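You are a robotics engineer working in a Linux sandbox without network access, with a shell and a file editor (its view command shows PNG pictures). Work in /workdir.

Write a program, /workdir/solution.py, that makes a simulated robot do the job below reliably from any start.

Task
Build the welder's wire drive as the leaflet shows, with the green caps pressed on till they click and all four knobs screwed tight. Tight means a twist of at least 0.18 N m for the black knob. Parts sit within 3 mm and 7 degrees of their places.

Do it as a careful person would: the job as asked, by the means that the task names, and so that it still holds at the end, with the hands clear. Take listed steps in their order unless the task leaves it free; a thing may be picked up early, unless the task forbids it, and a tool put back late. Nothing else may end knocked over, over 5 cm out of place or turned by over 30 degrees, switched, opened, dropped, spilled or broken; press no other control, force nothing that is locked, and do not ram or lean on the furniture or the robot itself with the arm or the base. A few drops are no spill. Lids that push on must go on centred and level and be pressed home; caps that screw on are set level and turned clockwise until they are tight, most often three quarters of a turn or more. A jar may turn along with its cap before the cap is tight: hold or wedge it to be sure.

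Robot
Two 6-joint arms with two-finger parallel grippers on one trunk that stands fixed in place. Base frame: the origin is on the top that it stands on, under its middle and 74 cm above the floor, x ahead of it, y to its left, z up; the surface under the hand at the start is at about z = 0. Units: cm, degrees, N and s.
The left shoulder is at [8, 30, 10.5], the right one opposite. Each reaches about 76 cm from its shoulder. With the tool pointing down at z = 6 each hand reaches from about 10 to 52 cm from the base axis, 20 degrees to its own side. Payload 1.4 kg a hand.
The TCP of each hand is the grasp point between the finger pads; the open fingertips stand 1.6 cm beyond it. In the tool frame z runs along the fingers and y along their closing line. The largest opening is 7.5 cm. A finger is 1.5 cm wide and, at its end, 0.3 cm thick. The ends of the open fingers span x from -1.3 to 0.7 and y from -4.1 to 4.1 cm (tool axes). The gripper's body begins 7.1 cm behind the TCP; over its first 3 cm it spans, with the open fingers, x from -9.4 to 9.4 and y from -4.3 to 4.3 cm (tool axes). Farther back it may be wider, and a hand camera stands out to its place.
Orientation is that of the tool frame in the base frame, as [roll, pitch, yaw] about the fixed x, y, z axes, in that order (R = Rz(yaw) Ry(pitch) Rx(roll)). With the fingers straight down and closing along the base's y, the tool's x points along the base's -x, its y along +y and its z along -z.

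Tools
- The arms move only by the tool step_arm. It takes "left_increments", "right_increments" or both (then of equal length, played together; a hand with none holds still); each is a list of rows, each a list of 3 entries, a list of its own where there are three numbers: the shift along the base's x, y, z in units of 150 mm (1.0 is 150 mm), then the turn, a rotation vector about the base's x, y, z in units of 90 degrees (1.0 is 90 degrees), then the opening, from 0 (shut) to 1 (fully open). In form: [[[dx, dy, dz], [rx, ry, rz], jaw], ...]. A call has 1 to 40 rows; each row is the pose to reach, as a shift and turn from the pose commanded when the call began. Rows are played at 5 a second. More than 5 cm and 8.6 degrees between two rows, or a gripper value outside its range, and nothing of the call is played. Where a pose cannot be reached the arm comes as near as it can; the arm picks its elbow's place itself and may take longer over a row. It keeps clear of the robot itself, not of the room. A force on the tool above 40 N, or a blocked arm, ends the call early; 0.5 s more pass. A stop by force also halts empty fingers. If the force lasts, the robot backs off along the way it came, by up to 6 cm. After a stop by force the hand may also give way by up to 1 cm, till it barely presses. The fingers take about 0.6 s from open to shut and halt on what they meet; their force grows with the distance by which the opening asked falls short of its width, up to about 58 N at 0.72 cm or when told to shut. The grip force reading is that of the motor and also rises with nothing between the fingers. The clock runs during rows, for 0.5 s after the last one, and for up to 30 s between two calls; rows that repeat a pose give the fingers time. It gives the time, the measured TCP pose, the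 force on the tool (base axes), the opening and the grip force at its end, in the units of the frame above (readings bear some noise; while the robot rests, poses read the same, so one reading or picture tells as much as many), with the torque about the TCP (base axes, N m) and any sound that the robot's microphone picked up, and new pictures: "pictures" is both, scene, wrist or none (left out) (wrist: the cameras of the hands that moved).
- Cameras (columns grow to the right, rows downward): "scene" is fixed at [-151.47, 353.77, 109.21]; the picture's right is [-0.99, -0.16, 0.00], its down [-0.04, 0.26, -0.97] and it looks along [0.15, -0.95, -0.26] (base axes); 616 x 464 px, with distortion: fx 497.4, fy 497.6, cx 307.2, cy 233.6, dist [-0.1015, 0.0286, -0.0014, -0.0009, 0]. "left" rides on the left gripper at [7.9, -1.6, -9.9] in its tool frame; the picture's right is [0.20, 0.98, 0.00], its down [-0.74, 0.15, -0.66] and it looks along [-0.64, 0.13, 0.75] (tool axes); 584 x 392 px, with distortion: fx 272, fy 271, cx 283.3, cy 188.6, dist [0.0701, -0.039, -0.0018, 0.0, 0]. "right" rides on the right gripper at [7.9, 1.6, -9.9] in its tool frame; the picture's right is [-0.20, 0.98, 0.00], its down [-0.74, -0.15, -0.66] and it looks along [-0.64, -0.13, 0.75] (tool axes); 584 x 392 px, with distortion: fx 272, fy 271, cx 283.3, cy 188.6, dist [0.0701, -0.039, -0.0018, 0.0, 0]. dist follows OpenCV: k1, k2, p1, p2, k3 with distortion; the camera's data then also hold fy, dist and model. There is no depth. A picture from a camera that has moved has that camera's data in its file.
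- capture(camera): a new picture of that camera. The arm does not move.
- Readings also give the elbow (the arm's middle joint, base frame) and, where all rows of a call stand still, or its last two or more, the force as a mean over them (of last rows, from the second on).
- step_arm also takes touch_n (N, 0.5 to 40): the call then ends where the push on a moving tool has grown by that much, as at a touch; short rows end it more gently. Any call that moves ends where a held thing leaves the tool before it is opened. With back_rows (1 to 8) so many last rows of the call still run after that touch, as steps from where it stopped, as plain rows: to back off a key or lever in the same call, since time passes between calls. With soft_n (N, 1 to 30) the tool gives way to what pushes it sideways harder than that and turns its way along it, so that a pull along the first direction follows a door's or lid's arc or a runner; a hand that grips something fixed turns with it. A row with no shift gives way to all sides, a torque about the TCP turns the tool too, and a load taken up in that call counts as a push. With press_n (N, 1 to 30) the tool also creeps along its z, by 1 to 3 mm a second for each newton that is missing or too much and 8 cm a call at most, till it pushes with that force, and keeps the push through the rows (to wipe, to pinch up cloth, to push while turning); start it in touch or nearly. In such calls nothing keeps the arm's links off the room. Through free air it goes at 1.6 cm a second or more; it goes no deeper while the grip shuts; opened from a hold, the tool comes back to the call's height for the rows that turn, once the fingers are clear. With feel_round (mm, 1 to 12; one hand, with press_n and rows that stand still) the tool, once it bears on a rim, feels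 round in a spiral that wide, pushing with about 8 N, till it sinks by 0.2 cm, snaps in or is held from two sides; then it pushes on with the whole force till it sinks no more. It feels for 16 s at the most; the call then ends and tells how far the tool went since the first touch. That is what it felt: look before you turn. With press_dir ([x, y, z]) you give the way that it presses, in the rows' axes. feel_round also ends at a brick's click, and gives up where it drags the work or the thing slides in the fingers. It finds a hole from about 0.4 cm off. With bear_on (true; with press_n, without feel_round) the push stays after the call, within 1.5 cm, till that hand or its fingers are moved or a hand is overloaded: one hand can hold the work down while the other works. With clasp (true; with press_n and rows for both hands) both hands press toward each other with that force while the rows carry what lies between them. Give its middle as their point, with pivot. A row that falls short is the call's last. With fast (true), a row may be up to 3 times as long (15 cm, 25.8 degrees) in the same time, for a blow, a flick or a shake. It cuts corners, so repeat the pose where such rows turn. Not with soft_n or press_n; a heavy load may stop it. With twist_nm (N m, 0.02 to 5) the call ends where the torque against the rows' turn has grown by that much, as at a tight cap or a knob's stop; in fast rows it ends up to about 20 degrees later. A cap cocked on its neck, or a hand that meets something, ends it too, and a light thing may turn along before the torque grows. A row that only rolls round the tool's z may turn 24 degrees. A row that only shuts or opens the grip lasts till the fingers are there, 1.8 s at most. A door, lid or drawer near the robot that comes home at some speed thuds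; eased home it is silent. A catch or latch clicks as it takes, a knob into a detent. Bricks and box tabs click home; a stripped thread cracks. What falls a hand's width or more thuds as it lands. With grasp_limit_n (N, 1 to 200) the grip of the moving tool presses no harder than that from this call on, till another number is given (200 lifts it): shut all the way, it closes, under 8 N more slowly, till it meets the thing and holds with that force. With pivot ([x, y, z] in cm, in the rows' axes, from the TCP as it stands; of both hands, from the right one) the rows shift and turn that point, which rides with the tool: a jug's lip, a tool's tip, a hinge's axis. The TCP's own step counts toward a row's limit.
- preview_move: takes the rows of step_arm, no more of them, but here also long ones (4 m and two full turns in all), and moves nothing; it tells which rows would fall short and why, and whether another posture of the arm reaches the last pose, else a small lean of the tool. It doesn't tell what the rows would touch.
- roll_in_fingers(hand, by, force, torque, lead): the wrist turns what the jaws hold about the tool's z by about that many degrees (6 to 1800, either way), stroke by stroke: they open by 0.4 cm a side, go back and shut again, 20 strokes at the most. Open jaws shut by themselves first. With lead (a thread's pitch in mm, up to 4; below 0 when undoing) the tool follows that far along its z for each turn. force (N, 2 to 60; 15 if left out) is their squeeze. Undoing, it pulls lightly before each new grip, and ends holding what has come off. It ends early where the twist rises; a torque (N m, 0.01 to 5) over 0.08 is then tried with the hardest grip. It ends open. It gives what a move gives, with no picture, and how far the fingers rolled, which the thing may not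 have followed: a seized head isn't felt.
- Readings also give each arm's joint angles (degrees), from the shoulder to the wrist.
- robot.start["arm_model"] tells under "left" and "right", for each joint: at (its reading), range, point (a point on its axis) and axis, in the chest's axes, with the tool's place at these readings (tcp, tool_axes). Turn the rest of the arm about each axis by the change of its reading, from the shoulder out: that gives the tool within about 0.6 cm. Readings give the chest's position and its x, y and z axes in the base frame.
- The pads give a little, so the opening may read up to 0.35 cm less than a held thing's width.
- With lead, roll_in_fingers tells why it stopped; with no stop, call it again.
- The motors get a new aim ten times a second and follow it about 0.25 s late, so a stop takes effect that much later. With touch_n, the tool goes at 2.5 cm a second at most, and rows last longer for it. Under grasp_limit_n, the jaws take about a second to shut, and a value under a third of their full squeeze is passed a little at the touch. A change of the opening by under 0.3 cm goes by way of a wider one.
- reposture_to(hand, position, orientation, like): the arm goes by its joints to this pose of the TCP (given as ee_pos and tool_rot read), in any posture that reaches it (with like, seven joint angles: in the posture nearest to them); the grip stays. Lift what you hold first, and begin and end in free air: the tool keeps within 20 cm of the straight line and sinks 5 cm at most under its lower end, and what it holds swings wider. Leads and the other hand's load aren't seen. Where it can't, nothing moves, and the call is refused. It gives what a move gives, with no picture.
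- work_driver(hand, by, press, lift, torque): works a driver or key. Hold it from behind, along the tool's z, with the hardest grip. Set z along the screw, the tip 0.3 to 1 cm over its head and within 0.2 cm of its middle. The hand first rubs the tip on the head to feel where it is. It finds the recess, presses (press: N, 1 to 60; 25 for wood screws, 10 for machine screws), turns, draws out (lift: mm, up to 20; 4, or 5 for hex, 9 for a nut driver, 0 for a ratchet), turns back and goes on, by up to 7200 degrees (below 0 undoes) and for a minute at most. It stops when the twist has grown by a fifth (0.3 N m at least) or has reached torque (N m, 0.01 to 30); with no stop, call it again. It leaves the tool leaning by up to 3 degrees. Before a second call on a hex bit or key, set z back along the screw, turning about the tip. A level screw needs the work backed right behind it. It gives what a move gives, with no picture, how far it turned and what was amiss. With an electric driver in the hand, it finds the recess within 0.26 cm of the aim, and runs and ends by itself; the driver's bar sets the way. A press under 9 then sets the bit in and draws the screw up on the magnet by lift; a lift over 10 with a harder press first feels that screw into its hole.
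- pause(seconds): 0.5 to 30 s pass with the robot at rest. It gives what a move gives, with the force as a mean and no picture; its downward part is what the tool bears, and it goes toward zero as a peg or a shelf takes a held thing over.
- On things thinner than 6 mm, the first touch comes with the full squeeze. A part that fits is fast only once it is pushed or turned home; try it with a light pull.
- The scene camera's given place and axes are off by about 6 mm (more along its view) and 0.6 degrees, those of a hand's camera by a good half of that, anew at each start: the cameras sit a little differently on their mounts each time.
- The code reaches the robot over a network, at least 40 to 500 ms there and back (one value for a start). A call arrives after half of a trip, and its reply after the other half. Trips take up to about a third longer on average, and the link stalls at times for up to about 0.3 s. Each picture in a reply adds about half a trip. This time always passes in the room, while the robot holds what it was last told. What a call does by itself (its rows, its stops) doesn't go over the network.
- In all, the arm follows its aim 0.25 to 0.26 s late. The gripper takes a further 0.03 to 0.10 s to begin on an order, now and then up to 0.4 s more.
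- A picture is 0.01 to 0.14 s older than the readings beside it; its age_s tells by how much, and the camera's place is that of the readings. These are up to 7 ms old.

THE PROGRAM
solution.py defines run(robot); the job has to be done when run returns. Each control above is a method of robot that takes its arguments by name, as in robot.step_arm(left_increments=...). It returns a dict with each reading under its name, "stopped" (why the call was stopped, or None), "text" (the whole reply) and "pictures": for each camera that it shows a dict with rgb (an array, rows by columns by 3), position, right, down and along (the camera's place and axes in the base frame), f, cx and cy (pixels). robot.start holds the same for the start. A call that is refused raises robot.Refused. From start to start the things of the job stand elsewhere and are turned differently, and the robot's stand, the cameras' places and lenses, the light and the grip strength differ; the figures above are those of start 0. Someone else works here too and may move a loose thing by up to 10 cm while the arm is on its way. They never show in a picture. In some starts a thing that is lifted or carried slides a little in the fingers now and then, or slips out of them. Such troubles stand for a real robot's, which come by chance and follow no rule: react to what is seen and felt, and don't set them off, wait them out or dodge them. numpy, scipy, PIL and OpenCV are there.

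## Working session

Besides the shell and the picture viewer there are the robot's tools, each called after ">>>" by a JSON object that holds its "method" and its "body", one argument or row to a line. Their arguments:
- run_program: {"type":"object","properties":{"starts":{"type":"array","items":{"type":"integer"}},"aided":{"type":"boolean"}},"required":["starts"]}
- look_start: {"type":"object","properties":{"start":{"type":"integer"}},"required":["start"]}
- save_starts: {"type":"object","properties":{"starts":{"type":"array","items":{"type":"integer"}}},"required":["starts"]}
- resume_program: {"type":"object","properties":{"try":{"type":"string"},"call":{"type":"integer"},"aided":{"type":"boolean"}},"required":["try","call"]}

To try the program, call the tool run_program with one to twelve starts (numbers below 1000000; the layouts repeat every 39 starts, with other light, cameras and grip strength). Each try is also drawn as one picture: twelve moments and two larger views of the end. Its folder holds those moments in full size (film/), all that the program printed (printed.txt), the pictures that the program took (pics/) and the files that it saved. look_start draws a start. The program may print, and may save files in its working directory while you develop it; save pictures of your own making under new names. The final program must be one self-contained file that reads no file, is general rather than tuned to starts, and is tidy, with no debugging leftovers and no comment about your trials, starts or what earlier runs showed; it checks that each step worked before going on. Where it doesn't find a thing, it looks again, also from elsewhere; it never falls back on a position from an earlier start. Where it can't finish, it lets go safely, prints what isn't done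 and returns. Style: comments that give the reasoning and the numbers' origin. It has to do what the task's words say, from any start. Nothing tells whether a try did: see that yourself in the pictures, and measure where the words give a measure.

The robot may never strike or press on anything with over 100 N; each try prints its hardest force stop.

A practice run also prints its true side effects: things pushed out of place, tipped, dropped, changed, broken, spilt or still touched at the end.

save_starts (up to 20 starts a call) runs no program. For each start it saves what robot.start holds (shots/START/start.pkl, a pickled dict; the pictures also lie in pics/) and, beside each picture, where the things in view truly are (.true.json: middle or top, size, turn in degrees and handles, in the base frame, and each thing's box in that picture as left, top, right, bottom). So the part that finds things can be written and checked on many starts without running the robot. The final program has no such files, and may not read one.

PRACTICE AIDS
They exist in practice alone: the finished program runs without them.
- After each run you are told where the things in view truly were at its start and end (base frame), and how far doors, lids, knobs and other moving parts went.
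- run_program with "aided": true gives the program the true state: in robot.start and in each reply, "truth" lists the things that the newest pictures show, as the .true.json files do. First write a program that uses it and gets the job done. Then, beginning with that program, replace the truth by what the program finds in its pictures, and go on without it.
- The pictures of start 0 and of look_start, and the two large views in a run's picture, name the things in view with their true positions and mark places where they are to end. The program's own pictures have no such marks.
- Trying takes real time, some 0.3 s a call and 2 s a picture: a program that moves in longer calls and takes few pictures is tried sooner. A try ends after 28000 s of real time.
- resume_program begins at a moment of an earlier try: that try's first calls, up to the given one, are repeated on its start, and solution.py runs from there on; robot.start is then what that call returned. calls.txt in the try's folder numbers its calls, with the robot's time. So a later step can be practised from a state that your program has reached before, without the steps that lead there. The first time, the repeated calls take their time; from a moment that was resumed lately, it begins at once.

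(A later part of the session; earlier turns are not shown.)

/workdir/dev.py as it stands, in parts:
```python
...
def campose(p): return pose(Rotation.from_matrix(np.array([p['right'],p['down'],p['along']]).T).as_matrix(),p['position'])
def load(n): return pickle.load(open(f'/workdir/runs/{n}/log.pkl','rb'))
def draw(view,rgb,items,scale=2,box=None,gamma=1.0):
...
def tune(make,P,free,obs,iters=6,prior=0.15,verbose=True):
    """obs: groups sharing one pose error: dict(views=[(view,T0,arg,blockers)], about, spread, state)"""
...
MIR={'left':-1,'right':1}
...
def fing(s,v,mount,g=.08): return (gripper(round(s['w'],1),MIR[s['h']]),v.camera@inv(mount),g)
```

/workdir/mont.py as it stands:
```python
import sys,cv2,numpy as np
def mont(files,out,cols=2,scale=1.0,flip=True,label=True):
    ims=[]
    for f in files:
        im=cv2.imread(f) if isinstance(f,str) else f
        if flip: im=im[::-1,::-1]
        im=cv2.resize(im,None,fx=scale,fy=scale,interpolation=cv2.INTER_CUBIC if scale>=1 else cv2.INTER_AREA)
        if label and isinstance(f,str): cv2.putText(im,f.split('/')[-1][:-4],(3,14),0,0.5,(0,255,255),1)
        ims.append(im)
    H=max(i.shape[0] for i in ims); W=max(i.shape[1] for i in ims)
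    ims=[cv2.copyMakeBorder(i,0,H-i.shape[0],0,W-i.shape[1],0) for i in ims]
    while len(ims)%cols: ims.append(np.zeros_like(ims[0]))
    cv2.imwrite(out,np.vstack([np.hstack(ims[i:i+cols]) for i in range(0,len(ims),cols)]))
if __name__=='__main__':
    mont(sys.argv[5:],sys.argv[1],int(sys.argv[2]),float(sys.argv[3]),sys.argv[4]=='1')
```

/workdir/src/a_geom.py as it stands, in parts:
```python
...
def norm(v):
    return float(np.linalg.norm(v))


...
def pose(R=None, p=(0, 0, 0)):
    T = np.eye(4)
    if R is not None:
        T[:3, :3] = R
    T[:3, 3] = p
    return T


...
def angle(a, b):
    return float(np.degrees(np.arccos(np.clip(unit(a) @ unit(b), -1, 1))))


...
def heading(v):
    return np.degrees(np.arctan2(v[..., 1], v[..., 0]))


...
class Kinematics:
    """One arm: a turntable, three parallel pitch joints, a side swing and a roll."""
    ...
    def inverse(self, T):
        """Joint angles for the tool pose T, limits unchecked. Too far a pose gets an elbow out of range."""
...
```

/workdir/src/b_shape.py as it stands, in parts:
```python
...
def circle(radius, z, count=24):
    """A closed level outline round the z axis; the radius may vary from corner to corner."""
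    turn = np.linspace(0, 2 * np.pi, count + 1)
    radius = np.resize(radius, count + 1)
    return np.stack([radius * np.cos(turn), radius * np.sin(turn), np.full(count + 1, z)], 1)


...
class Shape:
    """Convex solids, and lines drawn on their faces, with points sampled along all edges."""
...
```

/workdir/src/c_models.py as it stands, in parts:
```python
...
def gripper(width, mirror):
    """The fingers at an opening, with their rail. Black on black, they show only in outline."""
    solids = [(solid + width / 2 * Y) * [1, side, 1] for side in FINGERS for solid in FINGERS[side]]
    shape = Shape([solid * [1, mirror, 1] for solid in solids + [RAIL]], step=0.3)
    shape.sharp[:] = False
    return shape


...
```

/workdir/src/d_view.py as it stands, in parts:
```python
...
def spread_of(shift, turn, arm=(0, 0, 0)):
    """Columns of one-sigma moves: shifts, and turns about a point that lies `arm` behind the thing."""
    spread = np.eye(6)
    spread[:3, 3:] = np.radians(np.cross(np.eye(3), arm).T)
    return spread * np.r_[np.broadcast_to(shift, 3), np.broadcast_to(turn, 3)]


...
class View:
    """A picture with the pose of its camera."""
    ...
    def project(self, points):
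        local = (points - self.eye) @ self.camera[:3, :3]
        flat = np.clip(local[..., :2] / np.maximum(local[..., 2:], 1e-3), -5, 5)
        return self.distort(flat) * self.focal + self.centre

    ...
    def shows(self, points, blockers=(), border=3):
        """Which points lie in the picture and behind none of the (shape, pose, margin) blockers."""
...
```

>>> {"method": "run_program", "body": {
  "starts": [0,8,6],
  "aided": true
}}

```text
start 0: the program ran to its end; ended at 301 s after 212 calls; force stops 0; side effects: none; picture: runs/009_start0/film.png
truly, at the start (base frame, cm): blue pressure arm middle [8.9, 44.4, 1.7], turned -110.0 degrees; yellow wire guide middle [40.8, 56.1, 1.4], turned 104.0 degrees; blue pressure arm middle [44.6, -23.5, 1.7], turned 12.0 degrees; brass pinion middle [29.0, 51.7, 1.9], turned -30.0 degrees; black knob middle [49.2, 55.6, 0.9], turned -47.0 degrees; drive parts board middle [34.5, 40.0, 0.5], turned -90.0 degrees; red tape gun middle [50.9, -35.0, 2.9], turned 0.0 degrees; wire drive body middle [33.5, 15.0, 4.9], turned -90.0 degrees; drive parts board middle [33.8, -9.3, 0.5], turned -91.0 degrees; leaflet middle [62.9, 9.6, 13.3], turned -91.0 degrees; contact tip box middle [53.5, 70.0, 1.4], turned -90.0 degrees; fixture plate middle [33.5, 15.0, -27.0], turned -90.0 degrees
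truly, at the end (base frame, cm): blue pressure arm middle [8.9, 44.4, 1.7], turned -110.0 degrees; yellow wire guide middle [40.8, 56.1, 1.4], turned 104.0 degrees; blue pressure arm middle [44.6, -23.5, 1.7], turned 12.0 degrees; brass pinion middle [29.0, 51.7, 1.9], turned -30.0 degrees; black knob middle [49.2, 55.6, 0.9], turned -47.0 degrees; drive parts board middle [34.5, 40.0, 0.5], turned -90.0 degrees; red tape gun middle [50.9, -35.0, 2.9], turned 0.0 degrees; wire drive body middle [33.5, 15.0, 4.9], turned -90.0 degrees; drive parts board middle [33.8, -9.3, 0.5], turned -91.0 degrees; leaflet middle [62.9, 9.6, 13.3], turned -91.0 degrees; contact tip box middle [53.5, 70.0, 1.4], turned -90.0 degrees; fixture plate middle [33.5, 15.0, -27.0], turned -90.0 degrees
truly, parts that move: brown carton back bottom flap turns from 90 (shut) to 0 (open) degrees: 0 at the start, 0 to 0 on the way, 0 at the end

start 8: the program ran to its end; ended at 337 s after 212 calls; force stops 0; side effects: none; picture: runs/009_start8/film.png
truly, at the start (base frame, cm): white drive gear middle [28.6, 18.9, 1.5], turned -164.0 degrees; grooved steel roller middle [39.3, 15.0, 1.5], turned 39.0 degrees; blue pressure arm middle [18.1, 39.2, 1.7], turned 101.0 degrees; black pressure roller middle [40.5, 40.7, 0.6], turned 135.0 degrees; yellow wire guide middle [30.7, 39.9, 1.4], turned 169.0 degrees; white drive gear middle [51.7, -39.2, 0.6], turned -8.0 degrees; grooved steel roller middle [47.2, -15.1, 1.5], turned -89.0 degrees; brass pinion middle [37.2, 32.1, 2.1], turned 116.0 degrees; orange middle guide middle [41.9, -37.4, 0.6], turned 179.0 degrees; green axle cap middle [47.6, 14.1, 1.6], turned 14.0 degrees; green axle cap middle [46.2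, -6.6, 0.7], turned 97.0 degrees; drive parts board middle [34.5, 25.0, 0.5], turned -90.0 degrees; drive parts board middle [34.5, -25.0, 0.5], turned -90.0 degrees; red tape gun middle [50.9, -50.0, 2.9], turned 0.0 degrees; contact tip box middle [53.5, 55.0, 1.4], turned -90.0 degrees; wire drive body middle [33.5, 0.0, 4.9], turned -90.0 degrees
truly, at the end (base frame, cm): white drive gear middle [28.6, 18.9, 1.5], turned -164.0 degrees; grooved steel roller middle [39.3, 15.0, 1.5], turned 39.0 degrees; blue pressure arm middle [18.1, 39.2, 1.7], turned 101.0 degrees; black pressure roller middle [40.5, 40.7, 0.6], turned 135.0 degrees; yellow wire guide middle [30.7, 39.9, 1.4], turned 169.0 degrees; white drive gear middle [51.7, -39.2, 0.6], turned -8.0 degrees; black pressure roller middle [30.0, -37.8, 0.6], turned -73.0 degrees; brass pinion middle [37.2, 32.1, 2.1], turned 116.0 degrees; orange middle guide middle [41.9, -37.4, 0.6], turned 179.0 degrees; green axle cap middle [47.6, 14.1, 1.6], turned 14.0 degrees; drive parts board middle [34.5, 25.0, 0.5], turned -90.0 degrees; drive parts board middle [34.5, -25.0, 0.5], turned -90.0 degrees; red tape gun middle [50.9, -50.0, 2.9], turned 0.0 degrees; wire drive body middle [33.5, 0.0, 4.9], turned -90.0 degrees; contact tip box middle [53.5, 55.0, 1.4], turned -90.0 degrees; leaflet middle [62.5, 0.0, 13.3], turned -90.0 degrees

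start 6: the program ran to its end; ended at 295 s after 212 calls; force stops 0; side effects: none; picture: runs/009_start6/film.png
truly, at the start (base frame, cm): white drive gear middle [32.3, 25.1, 1.5], turned -127.0 degrees; grooved steel roller middle [34.0, 46.6, 0.6], turned 93.0 degrees; blue pressure arm middle [52.3, 28.6, 1.7], turned 37.0 degrees; red tensioner middle [16.3, 40.0, 1.0], turned -36.0 degrees; yellow wire guide middle [39.0, 34.3, 2.3], turned 118.0 degrees; grooved steel roller middle [38.6, -22.5, 1.5], turned 101.0 degrees; blue pressure arm middle [46.6, -16.2, 2.6], turned 76.0 degrees; black pressure roller middle [54.1, -26.9, 0.6], turned 49.0 degrees; brass pinion middle [57.0, 43.4, 1.2], turned 26.0 degrees; orange middle guide middle [47.4, 3.1, 1.4], turned -117.0 degrees; green axle cap middle [46.3, -28.3, 1.6], turned -90.0 degrees; black knob middle [44.8, -35.1, 0.9], turned -148.0 degrees; drive parts board middle [34.5, 30.0, 0.5], turned -90.0 degrees; drive parts board middle [34.5, -20.0, 0.5], turned -90.0 degrees; red tape gun middle [50.9, -45.0, 2.9], turned 0.0 degrees; wire drive body middle [33.5, 5.0, 4.9], turned -90.0 degrees
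truly, at the end (base frame, cm): white drive gear middle [32.3, 25.1, 1.5], turned -127.0 degrees; grooved steel roller middle [34.0, 46.6, 0.6], turned 93.0 degrees; blue pressure arm middle [52.3, 28.6, 1.7], turned 37.0 degrees; red tensioner middle [16.3, 40.0, 1.0], turned -36.0 degrees; yellow wire guide middle [39.0, 34.3, 2.3], turned 118.0 degrees; grooved steel roller middle [38.6, -22.5, 1.5], turned 101.0 degrees; blue pressure arm middle [46.6, -16.2, 2.6], turned 76.0 degrees; black pressure roller middle [54.1, -26.9, 0.6], turned 49.0 degrees; brass pinion middle [57.0, 43.4, 1.2], turned 26.0 degrees; orange middle guide middle [47.4, 3.1, 1.4], turned -117.0 degrees; green axle cap middle [46.3, -28.3, 1.6], turned -90.0 degrees; black knob middle [44.8, -35.1, 0.9], turned -148.0 degrees; drive parts board middle [34.5, 30.0, 0.5], turned -90.0 degrees; drive parts board middle [34.5, -20.0, 0.5], turned -90.0 degrees; red tape gun middle [50.9, -45.0, 2.9], turned 0.0 degrees; wire drive body middle [33.5, 5.0, 4.9], turned -90.0 degrees
```

```bash
cd /workdir && cat > t14.py <<'EOF'
from dev import *
for st in (0,8,6):
  log,shots,start=load(f'009_start{st}')
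  chest=pose(np.array(start['chest axes']).T,start['chest position'])
  k=Kinematics(start['arm_model']['right'],chest)
  for tag in ('none a','none c','d1 b','d1 c','d2 b','d3 b','d3 c'):
    L=[l for l in log if l['tag']==tag]
    E=np.array([np.r_[k.inverse(l['T'])-l['qc'],l['T'][:3,3]-l['cmd'][:3,3]] for l in L])
    print(st,tag,E[:7,6:].mean(0),E[7:,6:].mean(0),'sd',np.sqrt((E[:7].var(0)+E[7:].var(0))/2))
  if st==0:
    L=[l for l in log if l['tag']=='ramp'][:27]
    for l in L: print(round(l['qc'][0]-L[0]['qc'][0],2),k.inverse(l['T'])-l['qc'],l['F'],l['M'])
  else:
    E=np.array([k.inverse(l['T'])-l['qc'] for l in log if l['tag']=='ramp']); print(E.min(0),E.max(0))
EOF
python t14.py
```

```text
0 none a [-0.06  0.03 -0.03] [-0.07  0.08  0.07] sd [0.15 0.28 0.29 0.21 0.2  0.17 0.1  0.1  0.2 ]
0 none c [-0.07  0.02  0.12] [-0.09  0.12  0.23] sd [0.14 0.17 0.11 0.1  0.21 0.12 0.05 0.09 0.09]
0 d1 b [-0.03  0.03 -0.02] [-0.09  0.07 -0.06] sd [0.06 0.1  0.19 0.15 0.12 0.11 0.04 0.04 0.06]
0 d1 c [-0.04  0.02  0.15] [-0.08  0.06  0.19] sd [0.09 0.07 0.21 0.16 0.12 0.1  0.05 0.05 0.08]
0 d2 b [-0.02  0.02 -0.04] [-0.06  0.09 -0.01] sd [0.07 0.08 0.12 0.1  0.12 0.14 0.04 0.03 0.05]
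0 d3 b [-0.02  0.02 -0.03] [-0.07  0.05  0.03] sd [0.1  0.12 0.14 0.09 0.1  0.13 0.05 0.04 0.04]
0 d3 c [-0.08  0.06  0.13] [-0.08  0.09  0.22] sd [0.07 0.13 0.18 0.13 0.08 0.1  0.04 0.03 0.07]
0.0 [ 0.35 -0.3   0.44 -0.44  0.24  0.24] [-0.1  0.5 -0.6] [-0.01 -0.03  0.01]
0.15 [ 0.23 -0.47  0.31 -0.6   0.1   0.13] [ 0.6 -0.7  0.4] [0.02 0.   0.  ]
0.3 [ 0.11 -0.64  0.27 -0.44 -0.05  0.  ] [-0.4 -0.8  0.1] [-0.03 -0.01  0.  ]
0.45 [ 0.14 -0.37  0.   -0.28 -0.2  -0.16] [ 1.4 -1.   2.3] [-0.01 -0.01  0.02]
0.6 [-0.09 -0.41 -0.19 -0.1  -0.31  0.  ] [ 0.1 -0.9  1.1] [0.01 0.   0.03]
0.75 [-0.   -0.46  0.12 -0.2  -0.06 -0.11] [ 1.2 -0.2  1.3] [0.   0.   0.01]
0.9 [-0.14 -0.33  0.04 -0.11 -0.23 -0.35] [3.  1.4 1.4] [ 0.03  0.06 -0.03]
1.05 [-0.21 -0.4   0.2  -0.13 -0.12 -0.02] [-3.8  1.3 -2.2] [-0.04 -0.06 -0.04]
1.2 [ 0.01 -0.28  0.03  0.07 -0.07 -0.1 ] [ 3.6 -1.2  1.1] [0.05 0.08 0.09]
1.35 [-0.27 -0.31 -0.17  0.05 -0.32 -0.18] [-0.7  0.2 -1.9] [ 0.03 -0.04  0.  ]
1.5 [ 0.12 -0.23 -0.1   0.07 -0.06 -0.09] [ 0.8 -0.4  0.1] [0.01 0.01 0.02]
1.35 [ 0.02 -0.03 -0.06  0.26 -0.01  0.01] [-1.1  0.   0.3] [-0.01 -0.06  0.03]
1.2 [0.18 0.07 0.1  0.27 0.23 0.07] [-1.7  0.5 -0.9] [-0.02  0.01 -0.01]
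1.05 [0.35 0.07 0.14 0.27 0.29 0.24] [-0.2  1.1 -0.9] [-0.01  0.01  0.  ]
0.9 [0.07 0.02 0.21 0.39 0.01 0.06] [ 0.8  0.2 -0.3] [-0.01  0.   -0.05]
0.75 [0.29 0.15 0.16 0.46 0.29 0.38] [-0.1  1.2 -0.1] [-0.02  0.03  0.03]
0.6 [0.44 0.29 0.01 0.62 0.44 0.53] [-0.3  0.7 -1.3] [ 0.   -0.01  0.02]
0.45 [ 0.12  0.38 -0.2   0.58  0.07  0.41] [2.9 0.4 1.2] [-0.05  0.02 -0.04]
0.3 [ 0.28  0.44 -0.01  0.38  0.38  0.28] [ 1.6  0.4 -0.3] [0.01 0.06 0.04]
0.15 [0.4  0.09 0.11 0.25 0.42 0.3 ] [ 0.8  0.2 -0.4] [-0.03  0.01 -0.05]
0.0 [0.12 0.25 0.15 0.1  0.05 0.31] [0.9 0.7 0.2] [-0.01  0.02 -0.03]
-0.15 [ 0.25  0.37 -0.06  0.24  0.3   0.44] [ 0.6  0.3 -0.3] [ 0.01  0.05 -0.04]
-0.3 [0.36 0.31 0.15 0.24 0.45 0.56] [-3.3  2.  -1.5] [ 0.    0.01 -0.07]
-0.45 [0.3  0.42 0.1  0.34 0.2  0.2 ] [ 0.7 -0.2 -0.2] [0.01 0.08 0.06]
-0.6 [0.19 0.31 0.15 0.24 0.12 0.2 ] [-0.8  1.2 -2.6] [-0.03 -0.03 -0.04]
-0.75 [ 0.32  0.49 -0.04  0.4   0.27  0.33] [-0.3  0.9 -0.3] [-0.02  0.04 -0.04]
-0.9 [ 0.27  0.48 -0.17  0.49  0.49  0.39] [ 0.5 -0.4 -2.6] [-0.03 -0.08  0.01]
8 none a [-0.08  0.01 -0.01] [-0.03  0.05  0.2 ] sd [0.16 0.3  0.25 0.24 0.16 0.12 0.09 0.08 0.17]
8 none c [-0.08  0.02  0.13] [-0.11  0.07  0.26] sd [0.09 0.21 0.19 0.15 0.13 0.1  0.05 0.07 0.09]
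8 d1 b [-0.02  0.03 -0.  ] [-0.07  0.06 -0.01] sd [0.08 0.1  0.13 0.12 0.11 0.13 0.03 0.04 0.04]
8 d1 c [-0.07  0.03  0.14] [-0.05  0.06  0.2 ] sd [0.09 0.07 0.16 0.15 0.11 0.13 0.04 0.04 0.08]
8 d2 b [-0.03  0.02  0.05] [-0.06  0.06  0.04] sd [0.1  0.14 0.15 0.17 0.13 0.15 0.05 0.04 0.05]
8 d3 b [-0.05  0.02  0.04] [-0.06  0.03  0.03] sd [0.07 0.1  0.15 0.11 0.09 0.1  0.04 0.04 0.04]
8 d3 c [-0.07  0.02  0.16] [-0.11  0.04  0.18] sd [0.09 0.08 0.14 0.1  0.09 0.1  0.04 0.05 0.05]
[-0.28 -0.54 -0.14 -0.37 -0.6  -0.39] [0.34 0.39 0.42 0.53 0.52 0.56]
6 none a [-0.05 -0.03 -0.11] [-0.07  0.1   0.03] sd [0.2  0.24 0.33 0.27 0.17 0.19 0.07 0.13 0.18]
6 none c [-0.05  0.    0.07] [-0.08  0.07  0.19] sd [0.14 0.18 0.21 0.19 0.2  0.11 0.04 0.08 0.09]
6 d1 b [-0.03  0.02  0.01] [-0.06  0.07 -0.04] sd [0.08 0.12 0.19 0.13 0.08 0.13 0.05 0.04 0.07]
6 d1 c [-0.09  0.01  0.1 ] [-0.1   0.09  0.12] sd [0.09 0.11 0.24 0.16 0.08 0.12 0.06 0.04 0.09]
6 d2 b [-0.02 -0.03 -0.02] [-0.04  0.06 -0.02] sd [0.1  0.15 0.14 0.12 0.08 0.12 0.05 0.04 0.06]
6 d3 b [-0.03  0.03 -0.02] [-0.02  0.07 -0.02] sd [0.07 0.12 0.2  0.17 0.09 0.11 0.04 0.03 0.06]
6 d3 c [-0.05  0.03  0.13] [-0.07  0.08  0.19] sd [0.1  0.13 0.21 0.18 0.1  0.13 0.04 0.04 0.06]
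[-0.32 -0.38 -0.39 -0.52 -0.46 -0.33] [0.51 0.31 0.65 0.45 0.53 0.54]
```

```bash
cd /workdir && rm -f pics/m.png && cat > t15.py <<'EOF'
from dev import *
D=pickle.load(open('posed.pkl','rb'))
print(D[0].keys())
el=[(angle(s['cam'][:3,3]-s['B'][:3,3],Z),heading(s['cam'][:3,3]-s['B'][:3,3]),i) for i,s in enumerate(D)]
print([(round(a),round(b),i) for a,b,i in sorted(el)[::-1][:14]])
ims=[]
for st in (0,5,7,8,18,23):
    log,shots,start=load(f'008_start{st}')
    for s in shots:
        t=[t for t in s['truth'] if t['name']=='wire drive body']
        if not t or s['tag'] not in('survey','body'): continue
        v=View(s['pic'],campose(s['pic'])); c=np.array(t[0]['centre'])
        if angle(v.eye-c,Z)>44 and norm(v.eye-c)<55 and v.shows(c+circle(5,-3,4),[(gripper(round(s['w'],1),MIR[s['h']]),s['T'],0)]).all():
            p=v.project(c); R=int(16*272/((c-v.eye)@v.camera[:3,2])); ims.append(cv2.resize(draw(v,s['pic']['rgb'],[],1,(*(p-R),*(p+R)),.7),(380,380))); print(st,s['h'],v.eye-c)
mont(ims[:8],'pics/m.png',4,1,False)
EOF
python t15.py
```

```text
dict_keys(['h', 'tag', 'T', 'q', 'w', 'pic', 'truth', 'dt', 'cam', 'mt', 'run', 'B'])
[(63, -107, 17), (58, -119, 16), (57, -77, 37), (56, 129, 31), (55, 152, 63), (55, 175, 92), (54, 124, 87), (54, -97, 39), (53, 107, 68), (53, 149, 32), (52, -173, 76), (52, -105, 38), (52, -145, 20), (52, 79, 65)]
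0 right [ -1.7  -27.24  22.67]
0 right [ -1.71 -27.23  22.67]
0 right [ -1.71 -27.23  22.67]
0 right [ -1.71 -27.23  22.67]
0 right [ -1.71 -27.22  22.67]
0 right [ -1.71 -27.22  22.67]
0 right [-13.85 -23.66  17.58]
0 right [ -0.62 -21.92  19.38]
0 right [ -0.62 -20.13  20.5 ]
0 right [ -0.59 -20.13  20.51]
0 right [ -0.98 -20.45  20.25]
0 right [ -0.97 -20.45  20.25]
0 right [ -0.97 -20.44  20.25]
0 right [ -0.97 -20.44  20.25]
0 right [-20.35 -13.79  19.15]
5 right [-19.83 -11.46  21.62]
5 right [-3.45 21.65 21.45]
5 right [-13.73  19.9   20.34]
7 left [-20.51  12.15  17.89]
7 left [ 4.19 22.52 19.65]
7 left [-20.58  -2.51  20.36]
7 left [-6.09 20.35 17.6 ]
7 left [-3.65 21.26 20.35]
7 left [-1.18 24.15 22.03]
7 left [-21.5    4.49  22.41]
7 right [-10.08 -14.45  17.24]
7 right [-10.07 -14.46  17.24]
7 right [-10.07 -14.46  17.24]
7 right [-10.07 -14.46  17.24]
7 right [-10.07 -14.46  17.24]
7 right [-10.07 -14.46  17.24]
7 right [-10.07 -14.46  17.24]
7 right [-10.07 -14.46  17.23]
7 right [-16.45  -9.19  18.48]
7 right [-16.45  -9.19  18.48]
7 right [-16.45  -9.19  18.48]
7 right [-16.45  -9.19  18.48]
7 right [-16.45  -9.19  18.48]
8 left [-21.06  11.17  19.98]
8 left [-21.04  11.61  17.91]
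8 left [-20.37  -3.17  20.23]
18 right [-17.32 -11.42  17.84]
18 right [-3.37 21.56 21.66]
18 right [-13.45  19.89  20.38]
23 right [-18.54   9.31  18.76]
```

View /workdir/pics/m.png

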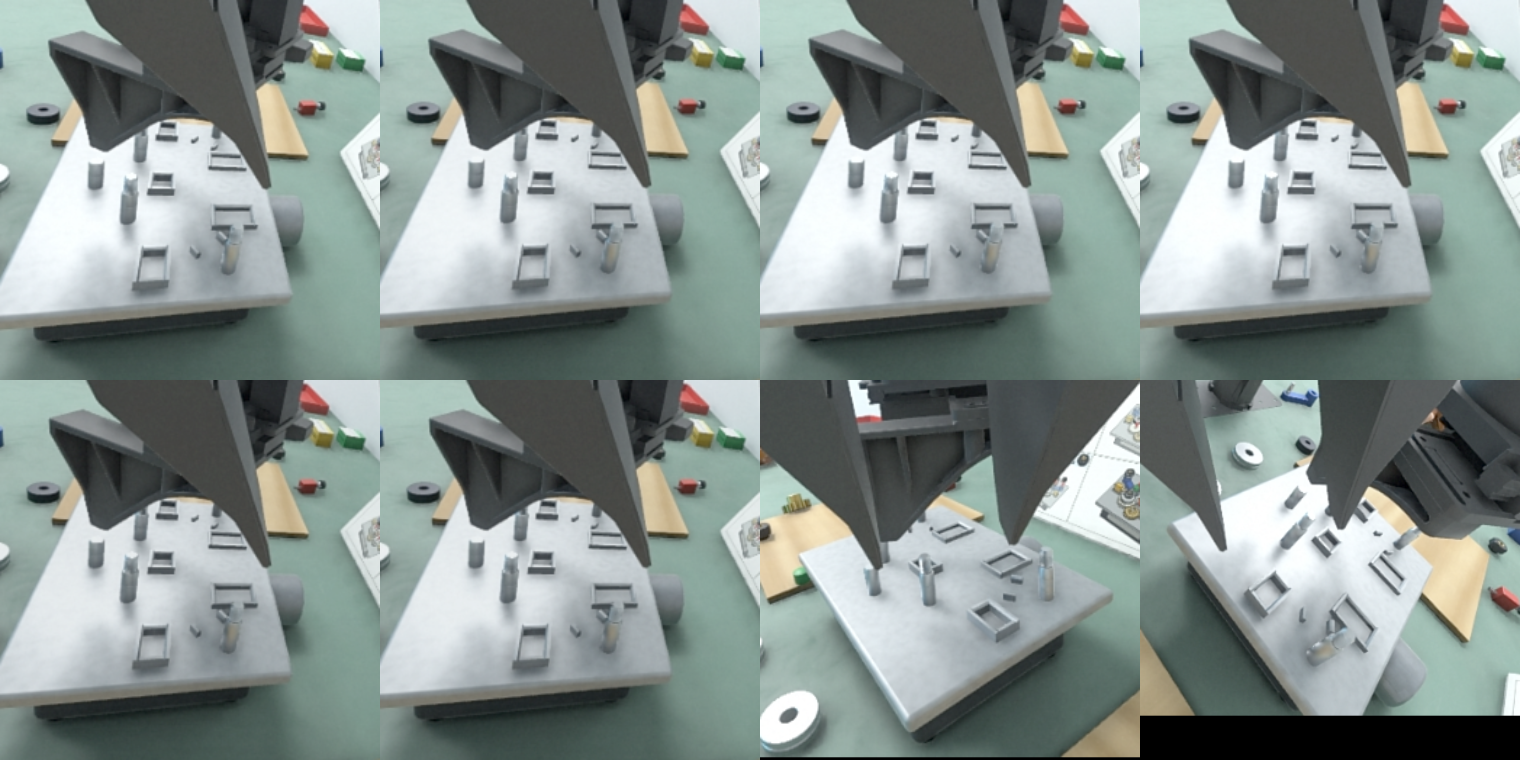

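```bash
cd /workdir && rm -f pics/m.png && cat > t15.py <<'EOF'
from dev import *
import dev
D=pickle.load(open('posed.pkl','rb'))
def make(P,arg=None): return Shape([box((-P['x0'],P['x1']),(-P['y'],P['y']),(-5.9,-.8)),rod(P['r'],5,P['m'],(0,0,P['z']),X)],step=.4)
obs=[]
for s in D:
    if angle(s['cam'][:3,3]-s['B'][:3,3],Z)>40:
        v=View(s['pic'],s['cam']); obs.append(dict(views=[(v,s['B'],0,[fing(s,v,s['mt'],.4),(BODY,s['B'],.3)])],about=s['B'][:3,3],spread=spread_of(.01,.01),state=np.zeros(6),s=s))
dev.o_blur=7
P=tune(make,dict(x0=6.5,x1=6.5,y=8.5,r=2.2,m=11.45,z=-3.2),['x0','x1','y','r','m','z'],obs,10,1)
COL=np.array([(-0.2,-0.1),(0.25,-0.42),(-0.03,0.03),(-0.79,-0.52),(-0.34,0.55),(1.1,-0.15),(0.15,-1.0),(0.56,-0.73),(0.17,-0.73)])
PAL=np.array([(60,90,60),(80,130,170),(255,255,255),(0,255,0),(255,0,0),(0,0,255),(0,255,255),(0,128,255),(255,0,255)],'uint8')
ims=[]
for o in obs[1::len(obs)//6][:6]:
    v,B,_,bl=o['views'][0]; ims.append(draw(v,o['s']['pic']['rgb'],[(make(P),B,bl,(255,0,255))],1,None,.7))
    L=np.log(v.rgb+4); ab=L[...,::2]-L[...,1:2]; ims.append(PAL[np.argmin(((ab[:,:,None]-COL)**2).sum(-1),-1)][::-1,::-1])
mont(ims,'pics/m.png',4,.75,False)
EOF
python t15.py
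```

```text
support 0.335 x0=6.378(0.00) x1=6.232(0.04) y=7.769(0.01) r=2.217(0.01) m=11.299(0.01) z=-3.469(0.01)
```

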